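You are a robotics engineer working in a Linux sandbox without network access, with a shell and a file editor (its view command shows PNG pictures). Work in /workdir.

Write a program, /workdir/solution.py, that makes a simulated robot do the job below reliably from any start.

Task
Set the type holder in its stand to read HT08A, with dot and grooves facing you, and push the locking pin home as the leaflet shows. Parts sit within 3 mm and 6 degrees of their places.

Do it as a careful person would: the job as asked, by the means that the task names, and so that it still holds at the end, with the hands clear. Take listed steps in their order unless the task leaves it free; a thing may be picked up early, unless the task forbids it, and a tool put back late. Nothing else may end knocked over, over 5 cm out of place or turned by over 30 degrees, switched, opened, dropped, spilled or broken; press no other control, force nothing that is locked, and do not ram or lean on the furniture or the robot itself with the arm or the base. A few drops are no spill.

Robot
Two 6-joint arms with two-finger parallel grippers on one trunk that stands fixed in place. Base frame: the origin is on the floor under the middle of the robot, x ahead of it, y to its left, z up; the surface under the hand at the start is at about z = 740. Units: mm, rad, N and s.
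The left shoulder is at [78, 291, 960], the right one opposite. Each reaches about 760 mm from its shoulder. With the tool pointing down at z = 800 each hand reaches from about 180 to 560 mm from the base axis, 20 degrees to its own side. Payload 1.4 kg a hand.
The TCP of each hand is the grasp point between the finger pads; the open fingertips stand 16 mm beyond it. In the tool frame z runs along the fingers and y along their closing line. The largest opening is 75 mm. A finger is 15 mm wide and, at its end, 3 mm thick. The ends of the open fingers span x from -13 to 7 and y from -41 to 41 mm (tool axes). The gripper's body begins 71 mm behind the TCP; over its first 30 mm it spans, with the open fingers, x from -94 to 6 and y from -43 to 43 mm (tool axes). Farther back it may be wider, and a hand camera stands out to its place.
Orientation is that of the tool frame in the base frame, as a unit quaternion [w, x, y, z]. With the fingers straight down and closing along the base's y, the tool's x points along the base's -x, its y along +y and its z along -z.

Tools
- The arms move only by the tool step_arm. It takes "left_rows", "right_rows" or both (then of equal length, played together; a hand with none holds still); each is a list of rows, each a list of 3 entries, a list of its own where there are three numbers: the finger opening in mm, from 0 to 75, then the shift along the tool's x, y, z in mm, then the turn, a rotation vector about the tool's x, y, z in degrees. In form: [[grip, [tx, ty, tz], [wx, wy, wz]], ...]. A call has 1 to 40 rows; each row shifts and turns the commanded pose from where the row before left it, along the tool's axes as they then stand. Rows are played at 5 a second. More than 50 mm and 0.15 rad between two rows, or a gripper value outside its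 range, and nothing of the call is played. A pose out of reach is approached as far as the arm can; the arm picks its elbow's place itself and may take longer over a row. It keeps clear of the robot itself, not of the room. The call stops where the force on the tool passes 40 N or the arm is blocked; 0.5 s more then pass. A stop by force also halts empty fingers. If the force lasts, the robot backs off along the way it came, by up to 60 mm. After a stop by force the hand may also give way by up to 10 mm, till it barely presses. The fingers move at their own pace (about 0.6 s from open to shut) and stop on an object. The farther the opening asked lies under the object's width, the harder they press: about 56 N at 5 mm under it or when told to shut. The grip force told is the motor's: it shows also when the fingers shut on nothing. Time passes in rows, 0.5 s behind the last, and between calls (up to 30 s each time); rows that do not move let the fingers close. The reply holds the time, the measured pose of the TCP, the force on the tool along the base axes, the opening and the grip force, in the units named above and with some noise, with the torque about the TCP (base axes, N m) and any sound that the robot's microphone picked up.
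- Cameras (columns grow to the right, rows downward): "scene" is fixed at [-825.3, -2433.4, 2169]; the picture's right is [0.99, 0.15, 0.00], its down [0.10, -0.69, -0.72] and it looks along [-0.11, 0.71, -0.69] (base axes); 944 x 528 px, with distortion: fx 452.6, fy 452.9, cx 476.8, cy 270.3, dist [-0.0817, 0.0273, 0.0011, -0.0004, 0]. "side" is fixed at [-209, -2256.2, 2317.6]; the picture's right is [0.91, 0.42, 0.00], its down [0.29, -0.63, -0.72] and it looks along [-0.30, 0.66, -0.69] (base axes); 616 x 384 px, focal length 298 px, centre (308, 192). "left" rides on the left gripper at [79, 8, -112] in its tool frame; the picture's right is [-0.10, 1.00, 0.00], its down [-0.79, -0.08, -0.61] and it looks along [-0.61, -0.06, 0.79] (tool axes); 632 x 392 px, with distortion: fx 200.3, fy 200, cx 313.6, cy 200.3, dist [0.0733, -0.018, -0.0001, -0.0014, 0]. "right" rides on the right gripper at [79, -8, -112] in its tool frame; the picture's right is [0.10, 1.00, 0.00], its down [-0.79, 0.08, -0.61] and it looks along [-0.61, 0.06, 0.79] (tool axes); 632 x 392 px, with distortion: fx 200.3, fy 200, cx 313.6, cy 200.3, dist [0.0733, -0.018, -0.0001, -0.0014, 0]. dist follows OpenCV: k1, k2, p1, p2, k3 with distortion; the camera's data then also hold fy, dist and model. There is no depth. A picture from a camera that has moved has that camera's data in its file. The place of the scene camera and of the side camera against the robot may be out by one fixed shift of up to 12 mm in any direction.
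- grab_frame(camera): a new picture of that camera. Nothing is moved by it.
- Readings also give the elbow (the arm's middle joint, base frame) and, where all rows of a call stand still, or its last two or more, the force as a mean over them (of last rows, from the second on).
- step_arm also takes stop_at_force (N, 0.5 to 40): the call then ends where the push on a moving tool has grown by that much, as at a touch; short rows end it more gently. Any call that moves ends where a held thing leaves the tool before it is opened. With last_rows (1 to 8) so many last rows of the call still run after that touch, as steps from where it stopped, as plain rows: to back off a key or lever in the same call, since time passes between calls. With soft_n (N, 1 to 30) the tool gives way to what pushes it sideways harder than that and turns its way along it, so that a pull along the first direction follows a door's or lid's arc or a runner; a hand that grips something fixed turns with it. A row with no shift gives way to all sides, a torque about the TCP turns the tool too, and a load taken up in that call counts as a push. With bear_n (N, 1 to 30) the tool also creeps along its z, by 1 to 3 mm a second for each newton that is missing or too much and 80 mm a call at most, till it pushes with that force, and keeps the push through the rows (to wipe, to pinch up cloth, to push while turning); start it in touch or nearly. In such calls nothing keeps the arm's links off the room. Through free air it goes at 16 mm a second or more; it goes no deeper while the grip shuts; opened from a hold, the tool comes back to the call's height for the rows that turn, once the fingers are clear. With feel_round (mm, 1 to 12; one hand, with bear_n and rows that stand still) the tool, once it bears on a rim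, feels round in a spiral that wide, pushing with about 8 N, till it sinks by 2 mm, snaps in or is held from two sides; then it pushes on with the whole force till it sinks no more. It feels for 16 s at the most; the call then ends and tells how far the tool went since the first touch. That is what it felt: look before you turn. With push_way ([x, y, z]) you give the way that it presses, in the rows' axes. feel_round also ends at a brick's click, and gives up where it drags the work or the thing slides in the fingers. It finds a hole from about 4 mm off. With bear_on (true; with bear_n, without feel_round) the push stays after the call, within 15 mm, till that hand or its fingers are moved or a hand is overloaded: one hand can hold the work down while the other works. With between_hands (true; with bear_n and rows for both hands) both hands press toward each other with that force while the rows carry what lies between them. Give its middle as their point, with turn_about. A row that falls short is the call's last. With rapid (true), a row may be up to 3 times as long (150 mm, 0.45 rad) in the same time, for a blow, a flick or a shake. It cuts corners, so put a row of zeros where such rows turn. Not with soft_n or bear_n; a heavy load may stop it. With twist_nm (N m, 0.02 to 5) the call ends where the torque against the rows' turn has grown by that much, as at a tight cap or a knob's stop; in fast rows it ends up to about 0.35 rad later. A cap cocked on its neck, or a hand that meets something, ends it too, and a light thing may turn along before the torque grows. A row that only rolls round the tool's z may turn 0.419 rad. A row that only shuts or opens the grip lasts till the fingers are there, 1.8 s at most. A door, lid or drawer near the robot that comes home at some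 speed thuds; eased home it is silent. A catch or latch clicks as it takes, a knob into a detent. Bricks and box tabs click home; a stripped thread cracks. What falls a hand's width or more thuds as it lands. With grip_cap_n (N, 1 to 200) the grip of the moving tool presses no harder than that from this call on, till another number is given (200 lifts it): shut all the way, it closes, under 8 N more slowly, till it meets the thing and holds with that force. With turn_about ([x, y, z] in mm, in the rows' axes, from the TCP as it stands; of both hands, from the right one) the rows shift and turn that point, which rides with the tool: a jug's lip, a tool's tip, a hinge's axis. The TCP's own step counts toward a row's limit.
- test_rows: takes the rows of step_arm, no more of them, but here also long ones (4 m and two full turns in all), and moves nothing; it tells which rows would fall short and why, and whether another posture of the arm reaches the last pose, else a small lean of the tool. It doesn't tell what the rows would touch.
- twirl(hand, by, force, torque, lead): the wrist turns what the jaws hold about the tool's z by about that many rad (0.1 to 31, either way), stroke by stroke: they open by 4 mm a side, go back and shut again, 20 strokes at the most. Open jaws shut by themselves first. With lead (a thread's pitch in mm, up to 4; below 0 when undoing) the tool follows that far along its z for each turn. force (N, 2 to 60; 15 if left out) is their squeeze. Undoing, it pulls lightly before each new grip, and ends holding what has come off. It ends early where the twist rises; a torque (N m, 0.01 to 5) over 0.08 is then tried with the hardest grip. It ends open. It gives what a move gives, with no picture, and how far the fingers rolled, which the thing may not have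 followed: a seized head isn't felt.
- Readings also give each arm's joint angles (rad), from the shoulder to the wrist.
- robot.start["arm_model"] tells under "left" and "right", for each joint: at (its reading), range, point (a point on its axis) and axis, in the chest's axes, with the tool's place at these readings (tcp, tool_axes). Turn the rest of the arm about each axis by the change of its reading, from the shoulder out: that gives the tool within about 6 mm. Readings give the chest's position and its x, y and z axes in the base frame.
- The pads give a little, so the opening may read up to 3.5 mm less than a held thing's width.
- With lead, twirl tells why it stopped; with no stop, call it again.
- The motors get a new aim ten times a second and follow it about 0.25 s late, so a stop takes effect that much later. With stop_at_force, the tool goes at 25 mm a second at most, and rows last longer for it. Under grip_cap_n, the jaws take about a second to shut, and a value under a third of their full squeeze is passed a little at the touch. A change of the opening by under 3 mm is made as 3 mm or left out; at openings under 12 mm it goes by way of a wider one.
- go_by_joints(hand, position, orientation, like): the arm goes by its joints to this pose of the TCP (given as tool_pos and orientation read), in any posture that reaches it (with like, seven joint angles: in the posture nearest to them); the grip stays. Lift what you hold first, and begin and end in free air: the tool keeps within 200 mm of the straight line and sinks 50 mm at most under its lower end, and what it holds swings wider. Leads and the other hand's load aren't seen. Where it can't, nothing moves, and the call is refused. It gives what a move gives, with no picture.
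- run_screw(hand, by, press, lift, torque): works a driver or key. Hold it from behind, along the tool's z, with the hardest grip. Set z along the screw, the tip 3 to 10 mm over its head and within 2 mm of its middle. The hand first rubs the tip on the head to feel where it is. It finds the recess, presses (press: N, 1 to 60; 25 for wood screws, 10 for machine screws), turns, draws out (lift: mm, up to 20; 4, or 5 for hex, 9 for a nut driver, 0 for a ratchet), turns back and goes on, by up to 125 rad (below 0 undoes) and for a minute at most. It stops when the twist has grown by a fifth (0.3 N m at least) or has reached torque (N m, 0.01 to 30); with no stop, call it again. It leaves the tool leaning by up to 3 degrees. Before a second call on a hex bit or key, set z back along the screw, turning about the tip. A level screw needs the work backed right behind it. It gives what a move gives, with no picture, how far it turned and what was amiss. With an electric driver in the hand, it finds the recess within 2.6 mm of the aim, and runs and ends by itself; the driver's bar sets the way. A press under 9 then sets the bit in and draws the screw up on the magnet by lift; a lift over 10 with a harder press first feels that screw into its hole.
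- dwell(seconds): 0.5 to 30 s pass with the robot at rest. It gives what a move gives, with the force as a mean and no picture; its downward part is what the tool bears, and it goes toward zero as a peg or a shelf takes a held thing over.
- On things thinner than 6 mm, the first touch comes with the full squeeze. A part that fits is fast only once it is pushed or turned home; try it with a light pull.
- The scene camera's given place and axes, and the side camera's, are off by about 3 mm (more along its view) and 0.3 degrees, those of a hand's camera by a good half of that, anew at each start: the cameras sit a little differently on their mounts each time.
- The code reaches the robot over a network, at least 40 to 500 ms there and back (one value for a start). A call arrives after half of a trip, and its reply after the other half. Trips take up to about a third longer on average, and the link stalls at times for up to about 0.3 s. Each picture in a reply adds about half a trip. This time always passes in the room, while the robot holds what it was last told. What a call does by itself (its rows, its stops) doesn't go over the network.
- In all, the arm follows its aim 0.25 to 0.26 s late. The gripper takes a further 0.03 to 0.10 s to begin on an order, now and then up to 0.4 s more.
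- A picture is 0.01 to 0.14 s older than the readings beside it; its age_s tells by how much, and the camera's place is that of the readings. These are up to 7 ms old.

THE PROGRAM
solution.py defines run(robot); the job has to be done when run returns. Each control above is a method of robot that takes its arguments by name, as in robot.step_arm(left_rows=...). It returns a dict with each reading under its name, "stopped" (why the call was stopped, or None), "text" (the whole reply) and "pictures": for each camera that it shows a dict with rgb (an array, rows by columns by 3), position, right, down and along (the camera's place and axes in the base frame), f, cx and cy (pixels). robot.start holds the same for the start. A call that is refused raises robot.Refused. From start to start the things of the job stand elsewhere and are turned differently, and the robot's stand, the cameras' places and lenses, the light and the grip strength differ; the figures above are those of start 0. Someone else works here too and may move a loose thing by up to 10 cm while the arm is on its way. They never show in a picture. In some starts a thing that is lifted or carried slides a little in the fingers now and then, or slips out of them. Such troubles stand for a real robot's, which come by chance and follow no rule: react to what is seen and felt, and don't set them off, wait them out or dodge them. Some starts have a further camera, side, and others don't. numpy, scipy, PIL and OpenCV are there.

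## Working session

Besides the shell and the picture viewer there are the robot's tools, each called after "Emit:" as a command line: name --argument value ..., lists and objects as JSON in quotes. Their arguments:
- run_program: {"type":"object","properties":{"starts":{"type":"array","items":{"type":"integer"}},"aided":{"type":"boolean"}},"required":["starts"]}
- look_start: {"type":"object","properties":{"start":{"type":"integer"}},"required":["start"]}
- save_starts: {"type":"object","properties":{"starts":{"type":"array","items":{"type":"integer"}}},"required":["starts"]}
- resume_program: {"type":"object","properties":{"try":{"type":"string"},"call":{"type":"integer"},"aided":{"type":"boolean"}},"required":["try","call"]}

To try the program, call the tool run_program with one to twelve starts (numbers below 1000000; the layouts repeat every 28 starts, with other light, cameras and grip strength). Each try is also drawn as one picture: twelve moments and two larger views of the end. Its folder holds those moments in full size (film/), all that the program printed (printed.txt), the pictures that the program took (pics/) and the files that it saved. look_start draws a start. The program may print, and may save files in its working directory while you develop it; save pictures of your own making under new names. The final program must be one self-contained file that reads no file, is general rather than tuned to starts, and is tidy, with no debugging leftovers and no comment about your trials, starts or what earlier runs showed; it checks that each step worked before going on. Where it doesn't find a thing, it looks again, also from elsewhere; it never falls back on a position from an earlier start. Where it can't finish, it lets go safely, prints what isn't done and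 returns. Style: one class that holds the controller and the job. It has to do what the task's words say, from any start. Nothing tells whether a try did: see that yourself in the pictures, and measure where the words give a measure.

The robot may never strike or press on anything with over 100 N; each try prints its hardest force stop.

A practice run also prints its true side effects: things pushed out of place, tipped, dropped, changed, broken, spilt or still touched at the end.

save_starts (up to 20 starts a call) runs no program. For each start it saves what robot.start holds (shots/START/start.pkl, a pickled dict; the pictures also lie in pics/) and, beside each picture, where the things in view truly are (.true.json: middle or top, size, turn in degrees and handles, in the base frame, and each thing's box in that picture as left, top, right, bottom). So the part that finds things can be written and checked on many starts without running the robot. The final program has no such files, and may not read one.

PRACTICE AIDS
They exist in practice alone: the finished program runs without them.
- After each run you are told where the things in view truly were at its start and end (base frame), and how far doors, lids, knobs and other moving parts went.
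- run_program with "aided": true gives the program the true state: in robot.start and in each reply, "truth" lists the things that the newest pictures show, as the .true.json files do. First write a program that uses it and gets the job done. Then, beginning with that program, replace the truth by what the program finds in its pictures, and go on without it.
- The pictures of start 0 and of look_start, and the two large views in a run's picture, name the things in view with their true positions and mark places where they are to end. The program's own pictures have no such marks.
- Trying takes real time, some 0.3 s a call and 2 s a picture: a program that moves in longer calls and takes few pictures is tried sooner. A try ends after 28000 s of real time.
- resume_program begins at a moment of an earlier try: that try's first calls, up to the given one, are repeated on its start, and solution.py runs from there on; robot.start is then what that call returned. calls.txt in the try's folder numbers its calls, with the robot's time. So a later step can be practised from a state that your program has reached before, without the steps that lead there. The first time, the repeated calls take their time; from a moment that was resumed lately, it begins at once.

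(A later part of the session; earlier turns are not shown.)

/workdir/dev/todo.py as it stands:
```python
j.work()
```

```bash
cd /workdir && cat src/m_ctrl.py
```

```text
# ---------------------------------------------------------------- the robot and its job

ORDER = ("holder", *WORD, "pin")
PROBES = (rz(137.5 * np.arange(16))[:, :2, 0] * np.arange(16)[:, None] ** 0.5 - (1, 0)).reshape(4, 4, 2)  # down, aside
ROUND_SHAFT = np.array([(-20.0, 0, 0), (-60, 0, -15), (-60, 0, 18)])  # where the pin's shaft may be if it has slipped
SWINGS = np.array([rz(way) @ rx(-4) @ rz(-way) for way in (0, *range(0, 361, 30), 0)] + [np.eye(4)])
STIFFNESS = np.array([300, 380, 340, 23, 27, 20.0])  # N m / rad
FRICTION = np.radians([0.06, 0.28, 0.14, 0.38, 0.40, 0.42])
BACKLASH = np.radians(0.1)
NUDGES = np.radians(0.7) * hadamard(8)[:, 1:7]  # small moves that leave each joint's play on a known side
CRUISE = 825.0  # the lowest point of a hand and its load in travel
RIM = 100.0  # parts are kept this far from the table's front rim where that can be done
PARKED = {"left": (leaning(290, 335, 950), leaning(350, 335, 1080, 0, 30)),  # aside, and well out of the way
          "right": (leaning(310, -370, 950), leaning(350, -370, 1080, 0, 30))}
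OUTLOOKS = leaning(0, 0, 0, *lattice(range(-180, 180, 20), range(-45, 31, 15), (-25, 0, 25)).T)
SPOKES = rz(np.arange(0, 360, 15))[:, :3, 0]
SIGHTS = unit([(0, 0, 1), (0, -0.4, 1), (0.7, -0.2, 1), (-0.7, -0.2, 1)])  # in a camera's frame
SURVEY = {"left": [(260, 260, 900, -10, 0, -30), (360, 295, 900, -80, -5, -15), (520, 290, 890, -100, -15, 10),
                   (540, 180, 900, -120, -5, 30), (350, 100, 910, -130, -30, 20), (490, 40, 890, -130, 10, 5),
                   (230, 70, 930, 0, 15, 20), (510, 30, 900, 70, -25, -25), (470, 320, 890, 80, 20, 10),
                   (280, 220, 900, 110, -25, 15), (270, 260, 950, 80, 5, -35)],
          "right": [(350, -200, 900, -90, -30, 15), (230, -10, 950, -20, 20, 25), (440, -220, 890, -80, 25, -5),
                    (420, 60, 900, -40, -25, 10), (280, -90, 900, 100, -25, -5), (520, 30, 900, 120, -20, -25),
                    (430, -210, 890, 100, 35, 5), (540, -130, 920, 130, 0, -30), (240, -210, 960, 90, 30, -5)]}


class Trouble(Exception):
    """A step that did not work."""


def other_hand(hand):
    return HANDS[hand == "left"]


class TypeSetter:
    """Drives both arms and does the job."""

    def __init__(self, robot):
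        self.robot = robot
        self.reply = robot.start
        self.things, self.fixed, self.parts, self.last_seen = [], [], {}, {}
        self.misses, self.failures, self.shifted, self.rested, self.surveys = [], [], [], [], []
        self.stand = self.area = self.room = self.table = None
        self.arms = {hand: arm_geometry(robot.start["arm_model"][hand]) for hand in HANDS}
        for hand, arm in self.arms.items():
            picture = robot.start["pictures"][hand]
            tool = robot.start["arm_model"][hand]
            arm.aim = axes_frame(tool["tool_axes"], np.array(tool["tcp"]) + SHOULDER_Z * EZ)
            arm.mount = inv(arm.aim) @ camera_pose(picture)
            arm.lens = lens_of(picture)
            arm.q = arm.goal = solve_joints(arm, arm.aim)[0]
            arm.errors, arm.lag, arm.slack, arm.trim = USUAL_ERRORS, np.zeros(6), np.zeros(6), np.zeros(6)
            arm.grip, arm.hue, arm.held, arm.masks, arm.stops, arm.astray = 75.0, None, None, {}, 0, False

    # ------------------------------------------------------------ readings

    def note(self, reply):
        self.reply = reply
        for hand, arm in self.arms.items():
            q = solve_joints(arm, read_pose(reply, hand))[0]
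            arm.q, arm.lag = q, np.clip(arm.lag + (q - arm.q) / BACKLASH, -1, 1)
            if arm.held:
                arm.held.pose = self.tool(hand) @ arm.held.grip
        return reply

    def frames(self, hand):
        """Where the links and the tool truly are."""
        arm = self.arms[hand]
        error = joint_error(arm, gravity_load(link_frames(arm, arm.q)), arm.lag)
        return base_error(arm) @ link_frames(arm, arm.q + error)

    def tool(self, hand):
        return self.frames(hand)[6]

    def motor_angles(self, hand, pose):
        """The joint readings at which the tool truly has this pose."""
        arm = self.arms[hand]
        q = solve_joints(arm, inv(base_error(arm)) @ pose)[0]
        return q - joint_error(arm, gravity_load(link_frames(arm, q)), arm.lag)

    def opening(self, hand):
        return self.reply[hand + "_width"]

    def holding(self, thing):
        return next((hand for hand in HANDS if self.arms[hand].held is thing), None)

    def clear_pixels(self, hand, view):
        """Where the robot itself is not in a camera's picture."""
        arm, other, width = self.arms[hand], other_hand(hand), round(self.opening(hand))
        if width not in arm.masks:
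            arm.masks[width] = own_hand_mask(arm.lens, true_mount(arm), width)
        return 1 - (arm.masks[width] | other_arm_mask(view, self.frames(other), self.opening(other)))

    def look(self, hand):
        arm = self.arms[hand]
        picture = self.robot.grab_frame(camera=hand)["pictures"][hand]
        q = solve_joints(arm, camera_pose(picture) @ inv(arm.mount))[0]
        view = Record(hand=hand, rgb=picture["rgb"], lens=arm.lens, q=q, lag=arm.lag, scatter=np.zeros(6),
                      load=gravity_load(link_frames(arm, q)), voxels=None, tinted=None)
        place_view(arm, view)
        view.clear = self.clear_pixels(hand, view)
        add_colours(view)
        add_edges(view)
        if arm.hue is not None:
            mark_table(view, arm.hue)
        view.reckoned = view.pose
        if self.table:
            align(view, self.table)
        return view

    # ------------------------------------------------------------ room to move

    def others(self, *apart):
        """The known things but these and those in the hands."""
        return [thing for thing in self.things if not self.holding(thing) and thing not in apart]

    def distance(self, P, apart=()):
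        """How far points are from the table, the trunk and all that stands on the table."""
        d = P[..., 2] - TALLEST if self.room is None else room_distance(self.room, P)
        near = P[..., 0] < 230
        d[near] = np.minimum(d[near], box_distance(P[near], TRUNK))
        low = P[..., 2] < TALLEST + 50
        P, gap = P[low], d[low]
        for thing in self.others(*apart):
            near = np.sum((P - thing.pose[:3, 3]) ** 2, axis=1) < (thing.shape.radius + 30) ** 2
            gap[near] = np.minimum(gap[near], box_distance(apply(inv(thing.pose), P[near]), thing.shape.boxes))
        d[low] = gap
        return d

    def body(self, hand, poses, opening, load):
        """Points of the hand, its load and the forearm at each tool pose, and the room to allow round each."""
        points, room = hand_points(round(self.opening(hand) if opening is None else opening))
        if load is not None:
            points, room = np.vstack([points, load]), np.r_[room, np.zeros(len(load))]
        beads, radii = arm_beads(link_frames(self.arms[hand], solve_joints(self.arms[hand], poses)[0]))
        return np.concatenate([apply(poses, points), beads[:, 5:]], axis=1), np.r_[room, radii[5:]]

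    def clearance(self, hand, poses, opening=None, load=None, apart=()):
        """The room that an arm has at each tool pose; load holds points that ride in the tool."""
        bodies = (self.body(hand, some, opening, load) for some in np.array_split(poses, len(poses) // 200 + 1))
        arm = self.arms[hand]
        read = tool_pose(arm, solve_joints(arm, inv(base_error(arm)) @ poses)[0] - arm.errors[:6])
        guard = np.min(box_distance(apply(read, GUARD_BALLS[:, :3]), TRUNK[:1]) - GUARD_BALLS[:, 3], axis=1)
        return np.minimum(np.concatenate([np.min(self.distance(P, apart) - room, axis=1) for P, room in bodies]), guard)

    def arm_gap(self, hand, poses, parked=False):
        """The room between the arms with one of them at each tool pose, and the other as it is or parked."""
        other = other_hand(hand)
        P, room = self.body(hand, np.asarray(poses), None, self.load(hand))
        some = (np.arange(len(room)) % 5 == 0) | (room > 10)
        P, frames = P[:, some], self.frames(other)
        if parked:
            frames = link_frames(self.arms[other], solve_joints(self.arms[other], PARKED[other][0])[0])
        centres, sizes = arm_beads(frames)
        gap = np.minimum(box_distance(apply(inv(frames[6]), P), HAND_OUTLINE),
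                         np.min(norm(P[:, :, None] - centres) - sizes, axis=2) - 20)
        held = self.arms[other].held
        if held:
            gap = np.minimum(gap, box_distance(apply(inv(frames[6] @ held.grip), P), held.shape.boxes))
        return np.min(gap - room[some], axis=1) - 10

    def freedom(self, hand, poses):
        return np.minimum(self.clearance(hand, poses, load=self.load(hand)), self.arm_gap(hand, poses))

    def load(self, hand):
        held = self.arms[hand].held
        return None if held is None else apply(held.grip, held.shape.skin)

    def joint_line(self, hand, A, B, stride=32.0):
        """Tool poses from A to B with all joints moving evenly."""
        arm = self.arms[hand]
        a, b = solve_joints(arm, np.array([A, B]))[0]
        poses = tool_pose(arm, np.linspace(a, b, 21))
        pace = max(norm(np.diff(poses[:, :3, 3], axis=0)).max() / stride,
                   angle_between(poses[1:], poses[:-1]).max() / (stride * 0.19))
        return list(tool_pose(arm, np.linspace(a, b, int(20 * pace) + 2)[1:]))

    def route(self, hand, goal):
        """Stops on a free way to the goal, or None."""
        start = self.tool(hand)
        ends = np.array([start, goal])
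        least = np.minimum(self.freedom(hand, ends) - 1.5, 15)
        tried = {}

        def free(A, B):
            key = A.tobytes() + B.tobytes()
            if key not in tried:
                poses = np.array(self.joint_line(hand, A, B, 14.0))
                gone = norm(poses[:, None, :3, 3] - ends[:, :3, 3])
                need = np.minimum((least + 0.15 * gone).min(axis=1), 15)
                tried[key] = np.all(self.freedom(hand, poses) >= need)
            return tried[key]

        def above(M):
            inward = unit((self.arms[hand].links[0] - M[:3, 3]) * [1, 1, 0])
            poses = [moved(M, up * EZ + back * inward) for up in (35, 70, 110, 160) for back in (0, 45, -45)]
            return [M] + [pose for pose in poses if solve_joints(self.arms[hand], pose)[1] > 0.05]

        side = 1 if hand == "left" else -1
        hubs = [[]] + [[leaning(x, side * y, 960, -20 * side, 15)] for x, y in ((380, 220), (330, 330), (400, 80))]
        ways = [[start, A, *hub, B, goal] for hub in hubs for A in above(start) for B in above(goal)]
        ways.sort(key=lambda way: norm(np.diff(np.array(way)[:, :3, 3], axis=0)).sum() + 200 * len(way))
        for way in ways:
            if free(*way[:2]) and free(*way[-2:]) and all(free(A, B) for A, B in zip(way[1:-2], way[2:-1])):
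                return way
        return None

    # ------------------------------------------------------------ motion

    def rows(self, hand, aims):
        """The rows that take the arm's aim through these poses, and where they leave it."""
        arm, rows = self.arms[hand], []
        end = arm.aim
        for aim in aims:
            count = int(max(norm(aim[:3, 3] - end[:3, 3]) / 45, angle_between(aim, end) / 8)) + 1
            for pose in between(end, aim, count):
                step = inv(end) @ pose
                move, turn = step[:3, 3].round(1), np.degrees(rotation_vector(step)).round(1)
                rows.append([float(arm.grip), move.tolist(), turn.tolist()])
                end = end @ frame(rotation(np.radians(turn)), move)
        return rows, end

    def play(self, hand, aims):
        rows, self.arms[hand].aim = self.rows(hand, aims)
        for first in range(0, len(rows), 40):
            self.check_arrival(hand, self.robot.step_arm(**{hand + "_rows": rows[first:first + 40]}))

    def check_arrival(self, hand, reply):
        """Takes note of a move's end. If it fell short, the robot's aim is known only roughly from then on."""
        arm, stopped = self.arms[hand], self.note(reply)["stopped"]
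        if stopped or "out of reach" in reply["text"]:
            arm.astray = True
            arm.aim = tool_pose(arm, arm.q if stopped else arm.q + arm.slack + self.give(hand, arm.q))
            arm.slack, arm.trim, arm.stops = arm.slack * (not stopped), np.zeros(6), arm.stops + bool(stopped)
            raise Trouble(f"the {hand} arm stopped short: {stopped or 'out of reach'}")

    def renew_aim(self, hand):
        """In free air: makes the robot's aim the one kept here again, if they may have come apart."""
        arm, joints = self.arms[hand], self.reply[hand + "_joint angles"]
        place, turn = arm.aim[:3, 3].tolist(), np.roll(Rotation.from_matrix(arm.aim[:3, :3]).as_quat(), 1).tolist()
        if arm.astray:
            with suppress(self.robot.Refused):
                reply = self.robot.go_by_joints(hand=hand, position=place, orientation=turn, like=joints)
                self.check_arrival(hand, reply)
                arm.astray = False

    def give(self, hand, q, force=np.zeros(3), at=np.zeros(3)):
        """How far the joints give under the load and a force that a point of the tool is to exert."""
        arm = self.arms[hand]
        frames, weight = link_frames(arm, q), arm.held.shape.weight if arm.held else 0.0
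        return (force @ jacobian(frames, apply(frames[6], at))[:3]
                + weight * jacobian(frames, apply(frames[6], 15 * EZ))[2]) / 1000 / STIFFNESS

    def follow(self, hand, poses, force=np.zeros(3), at=np.zeros(3), hold=2):
        """Moves through poses, with leads for friction, the load and a force (one, or one per pose) at a tool point."""
        arm, aims = self.arms[hand], []
        for pose, push in zip(poses, np.broadcast_to(force, (len(poses), 3))):
            goal, margin = solve_joints(arm, pose)
            if margin < -0.3:
                raise Trouble(f"a place is out of the {hand} arm's reach")
            arm.slack, arm.goal = np.clip(arm.slack + 2 * (goal - arm.goal), -FRICTION, FRICTION), goal
            q = self.motor_angles(hand, pose)
            led = q + arm.slack + arm.trim + self.give(hand, q, push, at)
            aims.append(tool_pose(arm, np.clip(led, np.minimum(arm.ends[:, 0], q), np.maximum(arm.ends[:, 1], q))))
        self.play(hand, aims + aims[-1:] * hold)

    def straight(self, hand, pose, stride=12.0, **options):
        start = self.tool(hand)
        count = int(max(norm(pose[:3, 3] - start[:3, 3]), angle_between(start, pose) / 0.3) / stride) + 1
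        self.follow(hand, between(start, pose, count), **options)

    def settle(self, hand, pose, within=0.9, at=np.zeros(3)):
        """Corrects the aim until a point of the tool is this near to where the pose has it."""
        arm = self.arms[hand]
        for _ in range(5):
            tool = self.tool(hand)
            if norm(apply(tool, at) - apply(pose, at)) < within and angle_between(tool, pose) < 0.6 * within:
                break
            short = self.motor_angles(hand, pose) - arm.q
            arm.slack = np.clip(arm.slack + 1.5 * short, -FRICTION, FRICTION)
            arm.trim = np.clip(arm.trim + 0.5 * short, -0.03, 0.03)
            self.follow(hand, [pose], hold=1)

    def touch_down(self, hand, tool, way, depths, short):
        """Goes to one depth after another under a pose till the hand stays short or presses; gives whether it did."""
        for depth in depths:
            self.straight(hand, moved(tool, -depth * way), 2)
            height, press = way @ (self.tool(hand) - tool)[:3, 3], way @ self.reply[hand + "_ft_force"]
            if height > short - depth or press > 15:
                return True
        return False

    def relax(self, hand):
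        """Stops pushing on what the hand touches."""
        self.follow(hand, [self.tool(hand)])

    def travel(self, hand, goal):
        """Goes by a free way, if there is one."""
        way = self.route(hand, goal) if self.arm_gap(hand, [goal])[0] > 0 else None
        if not way:
            return False
        poses = [pose for A, B in zip(way, way[1:]) if A is way[0] or not np.allclose(A, B)
                 for pose in self.joint_line(hand, A, B)]
        if self.arm_gap(hand, poses).min() < 50:
            aims = [tool_pose(self.arms[hand], self.motor_angles(hand, pose)) for pose in poses]
            if "would meet" in self.robot.test_rows(**{hand + "_rows": self.rows(hand, aims)[0][:40]})["text"]:
                return False
        self.renew_aim(hand)
        self.follow(hand, poses, hold=3)
        self.renew_aim(hand)
        return True

    def give_way(self, hand, poses):
        """Takes the other arm away if it is near these poses."""
        if self.arm_gap(hand, poses).min() < 30:
            self.park(other_hand(hand), self.arm_gap(hand, poses, True).min() < 20)

    def move(self, hand, goal, further=()):
        self.give_way(hand, [goal, *further])
        for far in (False, True, None):
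            if self.travel(hand, goal):
                return
            if far is not None:
                self.park(other_hand(hand), far)
        raise Trouble(f"no free way for the {hand} arm")

    def park(self, hand, far=False):
        place = PARKED[hand][int(far)]
        if norm(self.tool(hand)[:3, 3] - place[:3, 3]) > 30 and not self.travel(hand, place):
            raise Trouble(f"no free way back for the {hand} arm")

    def raised(self, hand, tool, way=EZ):
        """The tool's pose drawn up to the height of travel, or as near to it as the arm reaches."""
        lowest = self.body(hand, tool[None], None, self.load(hand))[0][..., 2].min()
        poses = moved(tool, np.outer(np.linspace(0, max(CRUISE - lowest, 10) / way[2], 12), way))
        return poses[np.flatnonzero(np.r_[solve_joints(self.arms[hand], poses[1:])[1] < 0.03, True])[0]]

    def rise(self, hand):
        """Goes up clear. A load is also drawn forward: from under the trunk, and if it can be, off the table's rim."""
        def path(way):
            twist = twist_between(tool, self.raised(hand, tool, unit(way)))
            return np.array([twisted(tool, twist * share) for share in np.linspace(0.2, 1, 9) ** 2])

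        tool = self.tool(hand)
        if not self.arms[hand].held:
            return self.follow(hand, path(way_up(tool)))
        x, _, z = apply(tool, self.load(hand)).T
        least = np.clip(np.max((TRUNK[0, 1, 0] + 8 - x) / np.maximum(TRUNK[0, 0, 2] - z, 20)), 0, 1)
        most = np.clip((self.room.front + RIM - x.min()) / (CRUISE - TABLE), least, 1)
        paths = [path(EZ + slope * EX) for slope in np.linspace(most, least, 4)]
        room = np.array([np.minimum(self.freedom(hand, poses), 10) for poses in paths])
        heights = np.array(paths)[:, -1, 2, 3]
        self.follow(hand, paths[np.argmax(np.all(room > room[-1] - 1, axis=1) & (heights > heights[-1] - 10))])

    def set_grip(self, hand, opening):
        self.arms[hand].grip = opening
        self.play(hand, [self.arms[hand].aim])
```

```bash
cd /workdir && ./L 106 '.' 123 | sed -n '/248 t494/,/324 t664/p' | cut -c1-220 | head -90; ls dev/ck/run | grep '^106_'; cat dev/exp.py | head -120
```

```text
[248 t494]   seat a0.60 [0.56, 0.62] [0.2 -0.0 0.4 0.5 1.4 -0.5] 
[248 t494] == CK A
[248 t494] plan A left c9.1 o30 [ 0.  0. 18.] x[ 0.9 -0.   0.5] z[ 0.5 -0.  -0.9] low [7.0 -7.0 0.0]
[251 t508]   place [0.1 -1.6 0.6 0.2 -0.0 -0.4] a0.68 n90 [-0.3 0.1 0.0 0.2 0.0 -0.3]
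[253 t510]   place [0.0 -0.3 0.8 0.2 0.0 -0.2] a0.55 n90 [0.4 -0.1 0.1 0.2 -0.4 0.5]
[260 t519]   down False -0.2 [1.1, -0.2, 0.3]
[269 t541]   grip w13.1 a0.67 anch 0.58 0.52 slip [0.7 0.8 -1.9 -1.0 -0.4 0.3] corr [-0.7 -1.3 0.6 -0.4 -0.1 0.1]
[271 t544]   ONE VIEW
[271 t544]   grip w13.1 a0.55 anch 0.61 slip [0.1 -0.3 0.1 -0.1 0.3 -0.1] corr [-0.6 -0.5 0.3 -0.5 -0.2 0.3]
[271 t544] !! no free way back for the right arm
[272 t549] == CK A
[272 t549] plan A left c6.6 oinf [ 0.21  0.3  16.  ] x[0.9 0.  0.5] z[ 0.5  0.  -0.9] low [7.0 -7.0 0.0]
[280 t569]   grip w13.1 a0.72 anch 0.57 0.54 slip [-0.2 0.3 0.1 -0.5 -0.4 0.4] corr [-0.8 -1.4 0.8 -0.4 -0.3 0.2]
[282 t572]   ONE VIEW
[282 t572]   grip w13.1 a0.54 anch 0.59 slip [0.1 -0.3 0.1 -0.1 0.4 -0.1] corr [-0.1 0.1 0.1 -0.3 -0.3 0.2]
[282 t572] !! no free way back for the right arm
[283 t577] == CK A
[283 t577] plan A left c12.6 oinf [ 0.22  0.26 16.25] x[0.9 0.  0.5] z[ 0.5  0.  -0.9] low [7.0 -7.0 0.0]
[291 t597]   grip w13.1 a0.74 anch 0.57 0.54 slip [-0.1 0.1 -0.1 -0.0 -0.5 0.3] corr [-0.4 -0.9 0.3 -0.1 -0.2 0.2]
[293 t600]   ONE VIEW
[293 t600]   grip w13.1 a0.66 anch 0.58 slip [-1.9 -0.4 6.2 -0.8 4.8 -0.6] corr [-0.2 -0.0 0.5 -0.3 -0.3 -0.0]
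[293 t600] !! no free way back for the right arm
[294 t605] == CK A
[294 t605] plan A left c21.6 oinf [ 0.71 -0.54 22.57] x[0.9 0.  0.4] z[ 0.4  0.  -0.9] low [7.0 -7.0 0.0]
[302 t625]   grip w13.1 a0.75 anch 0.57 0.56 slip [2.5 0.5 -6.8 -0.1 -4.8 0.3] corr [-0.8 -1.1 1.6 -0.3 -0.1 0.2]
[305 t628]   grip w13.1 a0.71 anch 0.61 0.56 slip [-0.3 -0.1 0.1 0.0 0.2 0.1] corr [-0.3 -0.3 0.6 0.1 -0.3 0.1]
[316 t649]   lead True [-3.6 3.4 -3.1]5 [0.5 -1.8 -5.1]0 [1.7 -1.8 -10.6]-0 [2.9 -2.1 -10.5]5 [0.6 -1.2 -7.3]-2
[324 t664]   seat a0.68 [0.64, 0.55] [0.4 0.2 0.0 0.7 1.0 0.3] 
106_110.9.pkl
106_206.6.pkl
106_279.8.pkl
106_347.4.pkl
106_421.4.pkl
106_493.7.pkl
106_549.1.pkl
106_576.6.pkl
106_605.0.pkl
106_664.3.pkl
106_703.2.pkl
106_724.9.pkl
from dbg import *
import traceback,warnings; warnings.filterwarnings("ignore","Gimbal")
class Counted:
    def __init__(s,r,n=0): s.r=r; s.start=r.start; s.n=n; s.Refused=r.Refused; s.T={}
    def __getattr__(s,n):
        def f(**kw):
            s.n+=1; o=getattr(s.r,n)(**kw); s.last=o
            if n=='grab_frame' and o.get('truth'): s.T={NAMES.get(t['name'],t['name']):t for t in o['truth']}
            if n=='test_rows' and ('short' in o['text'] and 'no row' not in o['text'].lower()): print('   test_rows',o['text'][:200].replace(chr(10),' | '))
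            for l in o.get('text','').split(chr(10)):
                if 'leant' in l or 'touch' in l or 'bump' in l or 'struck' in l: print('   LEAN',s.n,l[:150]); print('   LEAN',s.n,l[:150],file=LOG,flush=True)
            if o.get('stopped'): print('   !! stopped',o['stopped'],'call',s.n)
            return o
        return f
def f1(v): return '['+' '.join(f'{x:.1f}' for x in v)+']'
KEEP=False
class X(TypeSetter):
    before=None
    def say(s,*a): print(f'[{s.robot.n} t{s.reply["clock"]:.0f}]',*a,file=LOG,flush=True)
    def advance(s,name):
        s.ck(name); return super().advance(name)
    def ck(s,name):
        r=s.robot; s.robot=None; s.n0=r.n; rep=s.reply; s.reply={k:v for k,v in rep.items() if k not in('pictures','truth')}
        dump(s,f'/workdir/dev/ck/run/{os.getcwd().split("start")[-1]}_{rep["clock"]:.1f}.pkl'); s.robot=r
        s.say('== CK',name)
    def take_stock(s):
        if s.room: return
        super().take_stock(); s.say('stock',' '.join(f'{n}:{t.agreement:.2f}'+('' if t.sure else '?') for n,t in s.parts.items()),'unread',len(s.unread()),'stand',ps(s.stand.pose))
    def lay_down(s,h): s.say('!! lay_down'); super().lay_down(h)
    def best_plan(s,T,seats,only=None):
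        p=super().best_plan(T,seats,only)
        if p: s.say('plan',T.name,p.hand,f'c{p.cost:.1f} o{p.opening:.0f}'+(f' SKEW{p.skew.round()}' if np.isfinite(p.opening) and np.any(p.skew) else ''),gdesc(p.grasp),f'low {f1(p.seat.low)}' if p.seat else 'rest '+(ps(p.rest) if p.rest is not None else 'ANY'))
        else: s.say('plan NONE',T.name,ps(T.pose))
        return p
    def shot(s,tag,views,things,centre=None,keep=False):
        if KEEP or keep: dump(Record(views=[Record(**{k:x for k,x in v.__dict__.items() if k in('pose','lens','rgb','clear','hand')}) for v in views],things=things,others=s.others(*things),truth=s.robot.T.get(things[0].name),before=X.before,hue={h:a.hue for h,a in s.arms.items()},tools={h:s.tool(h) for h in HANDS},stand=s.stand.pose),f'{s.robot.n:03d}_{tag}.pkl')
        grid([draw(v,things,size=400,centre=centre or things[0],pad=22,others=s.others(*things),dots=tag!='insp',gain=1.6 if tag=='insp' else 1) for v in views],3,f'{s.robot.n:03d}_{tag}.png')
    def check_place(s,hand,T,reach):
        X.before=b=T.pose
        try: return super().check_place(hand,T,reach)
        finally: s.shot('place',[X.seen],[T]); s.say('  place',f1(twist_between(X.seen.reckoned@inv(s.arms[hand].mount),X.seen.pose@inv(s.arms[hand].mount))*[1,1,1,57,57,57]),f'a{T.agreement:.2f} n{T.samples:.0f}',f1(twist_between(b,T.pose)*[1,1,1,57,57,57]))
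    all=[]; log=None
    def look(s,hand): s.__class__.seen=super().look(hand); X.all=X.all[-3:]+[s.seen]; X.log is not None and X.log.append(s.seen); return s.seen
    def two_views(s,*a):
        V=super().two_views(*a); X.V=V
        if len(V)<2: s.say('  ONE VIEW'); s.keep('oneview',a)
        return V
    def keep(s,tag,extra=None):
        r=s.robot; s.robot=None; s.reply={k:v for k,v in s.reply.items() if k not in('pictures','truth')}
        dump((s,extra),f'{r.n:03d}_{tag}.pkl'); s.robot=r
    def measure_grip(s,hand,points,axis,anchored,*a):
        T=s.arms[hand].held; b=T.grip; X.before=T.pose; g=super().measure_grip(hand,points,axis,anchored,*a)
        s.say('  grip',f'w{s.opening(hand)} a{T.agreement:.2f}','anch',*[f'{getattr(v,"agreement",0):.2f}' for v in X.V],'slip',f1(twist_between(b,T.grip)*[1,1,1,57,57,57]),'corr',f1(twist_between(T.grip,g)*[1,1,1,57,57,57]))
        T.pose=s.tool(hand)@g; s.shot('grip',X.V,[T]+(s.fixed if anchored else []))
        if T.shape is TYPE or T.agreement<0.42:
            dump(Record(views=[Record(**{k:x for k,x in v.__dict__.items() if k in('pose','lens','rgb','clear','hand','trusted')}) for v in X.V],thing=T,before=b,others=s.others(),mount=true_mount(s.arms[hand]),anchored=anchored,again=bool(a and a[0]),width=s.opening(hand)),f'{s.robot.n:03d}_mg.pkl')
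        return g
    seat=None
    def play(s,hand,aims):
        try: super().play(hand,aims)
        except Trouble: s.say('PLAY',ps(aims[-1]),s.reply['stopped'],[l for l in s.reply['text'].split(chr(10)) if 'reach' in l],s.arm_gap(hand,[s.tool(hand)])); raise
    def renew_aim(s,hand):
        a=s.arms[hand]; was=a.astray; t=s.tool(hand); super().renew_aim(hand)
        if was: s.say('  !! renew',not a.astray,f1(twist_between(t,s.tool(hand))*[1,1,1,57,57,57]))
    def follow(s,hand,poses,force=np.zeros(3),*a,**k):
        super().follow(hand,poses,force,*a,**k); T=s.arms[hand].held
        if sys._getframe(1).f_code.co_name=='push': s.say('    push',len(poses),f1(force),f1(sys._getframe(2).f_locals['tip']()[:3,3]),s.reply[hand+'_ft_force'])
        f=sys._getframe(2)
        if f.f_code.co_name=='find_bore' and 'down' in f.f_locals: L=f.f_locals; s.say('    probe',L['down'],L['aside'],sys._getframe(1).f_code.co_name,f1((inv(L['seat'].hole)@s.tool(hand)@L['grip']@L['seat'].foot)[:3,3]),s.reply[hand+'_ft_force'])
        if X.seat and T and np.any(force):
            g=sys._getframe(2).f_locals.get('grip',T.grip); P=inv(X.seat.hole)@s.tool(hand)@g@X.seat.foot
            X.stages.append(f1(apply(P,X.seat.low)-X.seat.low)+f'{np.array(s.reply[hand+"_ft_force"])@X.seat.hole[:3,2]:.0f}')
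    def lead_in(s,hand,T,seat,grip):
        X.stages=[]; X.seat=seat; ok=None
        try: ok=super().lead_in(hand,T,seat,grip); return ok
        finally: s.say('  lead',ok,' '.join(X.stages).replace('  ',' ').replace('[ ','[')); X.seat=None
    def let_go(s,hand):
        T=s.arms[hand].held; f=sys._getframe(1)
        super().let_go(hand)
    def touch_down(s,hand,tool,way,depths,short):
        r=super().touch_down(hand,tool,way,depths,short); s.say('  down',r,f'{(s.tool(hand)[:3,3]-tool[:3,3])@way:.1f}',s.reply[hand+'_ft_force']); return r
    def find_bore(s,hand,seat,grip):
        n=s.robot.n; ok=super().find_bore(hand,seat,grip); s.say('  bore',ok is not None,'calls',s.robot.n-n,f1((inv(seat.hole)@s.tool(hand)@grip@seat.foot)[:3,3])); return ok
    def drive(s,hand,seat,grip):
        n=s.robot.n; super().drive(hand,seat,grip); s.say('  drive calls',s.robot.n-n,f1((inv(seat.hole)@s.tool(hand)@grip@seat.foot)[:3,3]))
    def check_seat(s,T,seat,views):
        X.all=list(views)
        try: super().check_seat(T,seat,views)
        finally:
            t=s.robot.T.get(T.name); s.say('  seat',f'a{T.agreement:.2f}',[round(float(v.agreement),2) for v in X.all],f1(twist_between(seat_pose(seat,-seat.depth),T.pose)*[1,1,1,57,57,57]),t and (t['centre'],t['yaw'],t['tilt']) or '')
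            s.shot('seat',X.all,[T]+[o for o in s.fixed if o is not T])
    def find(s,name):
        super().find(name); s.say('  find',name,name in s.parts and ps(s.parts[name].pose),'unread',len(s.unread()))
    def inspect(s,T):
        X.log=[]; r=super().inspect(T); V=X.log; X.log=None
        if V:
            s.shot('insp',V,[T],keep=True); s.say('  elev',[int(np.degrees(np.arcsin(unit(v.pose[:3,3]-T.pose[:3,3])[2]))) for v in V],[int(norm(v.pose[:3,3]-T.pose[:3,3])) for v in V])
        s.say('  inspect',T.name,r,f'a{T.agreement:.2f} e{getattr(T,"evidence",0):.0f}',ps(T.pose)); return r
    def attempt(s,action,*a):
        def logged(*a):
            try: return action(*a)
            except Trouble as e: s.say('!!',e); raise
            except Exception: s.say('!!!! EXC'); traceback.print_exc(file=LOG); raise
        if action==s.recover:
            try: logged()
            except Exception: pass
        else: super().attempt(logged,*a)
def run(robot):
    global T0,LOG; T0=time.time(); LOG=open('log.txt','w'); out=sys.stdout; sys.stdout=open('prints.txt','w') if 'work' in open('/workdir/dev/todo.py').read() else LOG
    if robot.start.get('clock',0)>0:
        F=glob.glob(f'/workdir/dev/ck/run/{os.getcwd().split("start")[-1]}_*.pkl'); c=robot.start['clock']; gap=lambda f:abs(float(f.split('_')[-1][:-4])-c)
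        best=min(map(gap,F)); f=max([f for f in F if gap(f)<best+1.5],key=os.path.getmtime); print('resume',c,f)
        j=undump(f); j.room.__dict__.setdefault('front',j.stand.pose[0,3]-250); j.__dict__.setdefault('shifted',[]); j.__dict__.setdefault('rested',[]); j.surveys=j.surveys if isinstance(j.surveys,list) else []; j.robot=Counted(robot,j.n0); j.note(robot.start); [(a.masks.clear(),a.__dict__.setdefault('stops',0),a.__dict__.setdefault('astray',False),a.__dict__.setdefault('ends',arm_geometry(robot.start['arm_model'][h] if 'arm_model' in robot.start else pickle.load(open('/workdir/shots/0/start.pkl','rb'))['arm_model'][h]).ends)) for h,a in j.arms.items()]
    else: j=X(Counted(robot))
    try: exec(open('/workdir/dev/todo.py').read(),{**globals(),'j':j})
    except Exception: traceback.print_exc(file=LOG)
    j.say('end',round(time.time()-T0)); sys.stdout=out
```

```bash
cd /workdir && ls runs/123_start106 | head -80 | tr '\n' ' '; cat dev/dbg.py | head -60; grep -n "park(" src/*.py
```

```text
064_place.png 066_place.png 076_grip.png 079_grip.png 098_seat.png 101_place.png 103_place.png 113_grip.png 113_mg.pkl 118_grip.png 118_mg.pkl 136_seat.png 138_place.png 140_place.png 150_grip.png 150_mg.pkl 153_grip.png 153_mg.pkl 172_seat.png 174_place.png 176_place.png 188_grip.png 188_mg.pkl 191_grip.png 191_mg.pkl 211_seat.png 214_place.png 216_place.png 230_grip.png 230_mg.pkl 233_grip.png 233_mg.pkl 248_seat.png 251_place.png 253_place.png 269_grip.png 269_mg.pkl 271_grip.png 271_mg.pkl 271_oneview.pkl 280_grip.png 280_mg.pkl 282_grip.png 282_mg.pkl 282_oneview.pkl 291_grip.png 291_mg.pkl 293_grip.png 293_mg.pkl 293_oneview.pkl 302_grip.png 302_mg.pkl 305_grip.png 305_mg.pkl 324_seat.png 327_place.png 329_place.png 361_place.png 363_place.png 385_grip.png 393_grip.png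 413_grip.png 430_seat.png calls.txt film film.png log.txt pics printed.txt prints.txt solution.py import sys,pickle,time,os
sys.path.insert(0,'/workdir/dev')
from sol import *
np.set_printoptions(precision=2,suppress=True,linewidth=190)
DOWN=ry(180)
class Logged:
    def __init__(s,r): s.r=r; s.start=r.start; s.log=[('start',{},r.start)]; s.Refused=r.Refused
    def __getattr__(s,n):
        def f(**kw):
            o=getattr(s.r,n)(**kw); s.log.append((n,kw,o)); return o
        return f
    def save(s): pickle.dump(s.log,open('log.pkl','wb'))
class Fake:
    class Refused(Exception): pass
    def __init__(s,L): s.start=L[0][2]
    def grab_frame(s,camera): return s.next
def load(run):
    import glob
    d=glob.glob(f'/workdir/runs/{int(run):03d}_*')[0] if str(run).isdigit() else run
    L=pickle.load(open(d+'/log.pkl','rb'))
    if L[0][2].get('clock',0)>0: L[0]=('start',{},pickle.load(open('/workdir/shots/%d/start.pkl'%int(d.split('start')[-1]),'rb')))
    r=Fake(L); j=TypeSetter(r); j.dir=d; j.L=L
    return j
def views(j,upto=None):
    j.views=[]
    for i,(n,kw,o) in enumerate(j.L[1:],1):
        if 'clock' in o: j.note(o)
        if n=='grab_frame':
            j.robot.next=o; v=TypeSetter.look(j,kw['camera']); v.call=i; v.truth=o.get('truth'); j.views.append(v)
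            if upto and len(j.views)>=upto: break
    return j.views
def showcal(j):
    for h,a in j.arms.items():
        p=a.errors; print(h,'off',np.degrees(p[:6]),'mount',p[6:9],np.degrees(p[9:12]),'sag',np.degrees(p[12:18]),'back',np.degrees(p[18:24]),'base',p[24:27],np.degrees(p[27:29]))
def grid(ims,cols=3,out='/workdir/pics/m.png'):
    ims=[np.dstack([i]*3) if i.ndim==2 else i for i in ims]
    rows=[ims[i:i+cols] for i in range(0,len(ims),cols)]
    rows=[np.hstack([np.pad(i,((0,max(j.shape[0] for j in r)-i.shape[0]),(0,3),(0,0))) for i in r]) for r in rows if r]
    W=max(r.shape[1] for r in rows); cv2.imwrite(out,np.vstack([np.pad(r,((0,3),(0,W-r.shape[1]),(0,0))) for r in rows])[...,::-1].astype(np.uint8))
def euler(M): return Rotation.from_matrix(M[:3,:3]).as_euler('xyz',True)
def draw(v,things,size=460,pad=14,gain=1.,dots=True,centre=None,others=()):
    U=[project(v,outline(detailed(t),t.pose,v,[o for o in [*things,*others] if o is not t])[0]) for t in things]
    A=project(v,np.vstack([apply(t.pose,t.shape.skin) for t in (things if centre is None else [centre])])); A=A[A[:,0]>-900]
    if not len(A): return np.zeros((size,size,3),np.uint8)
    c=(A.min(0)+A.max(0))/2;h=(A.max(0)-A.min(0)).max()/2+pad; s=size/2/h
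    W=np.array([[s,0,s*(h-c[0])],[0,s,s*(h-c[1])]]);im=cv2.warpAffine(v.rgb,W,(size,size),flags=cv2.INTER_CUBIC)
    im=np.clip(255*(im/255.*gain)**(0.8 if gain>1 else 1),0,255).astype(np.uint8)
    if dots:
      for u,col in zip(U,[(0,255,0),(255,255,0),(255,0,255),(0,255,255)]*9):
        for p in u@W[:,:2].T+W[:,2]: cv2.circle(im,tuple(int(x) for x in p*16),12,col,-1,cv2.LINE_AA,4)
    return im
thing=sighting
def seterr(j,f='/workdir/dev/err11.pkl'):
    for h,(e,hue) in pickle.load(open(f,'rb')).items(): j.arms[h].errors=e; j.arms[h].hue=hue
    return j
def ps(M): return f'{M[:3,3]} {euler(M)}'
import glob
SETS={int(d.split('start')[-1]):d for d in sorted(glob.glob('/workdir/runs/01[789]_*')) if os.path.exists(d+'/log.pkl') and os.path.getsize(d+'/log.pkl')>1e7}
NAMES={'figure eight type':'8','figure zero type':'0','type holder':'holder','locking pin':'pin',**{f'letter {c} type':c.upper() for c in 'ahtvmx'}}
def dataset(s,fresh=False):
src/m_ctrl.py:318:            self.park(other_hand(hand), self.arm_gap(hand, poses, True).min() < 20)
src/m_ctrl.py:326:                self.park(other_hand(hand), far)
src/m_ctrl.py:329:    def park(self, hand, far=False):
src/n_find.py:60:            self.park(other_hand(hand))
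```

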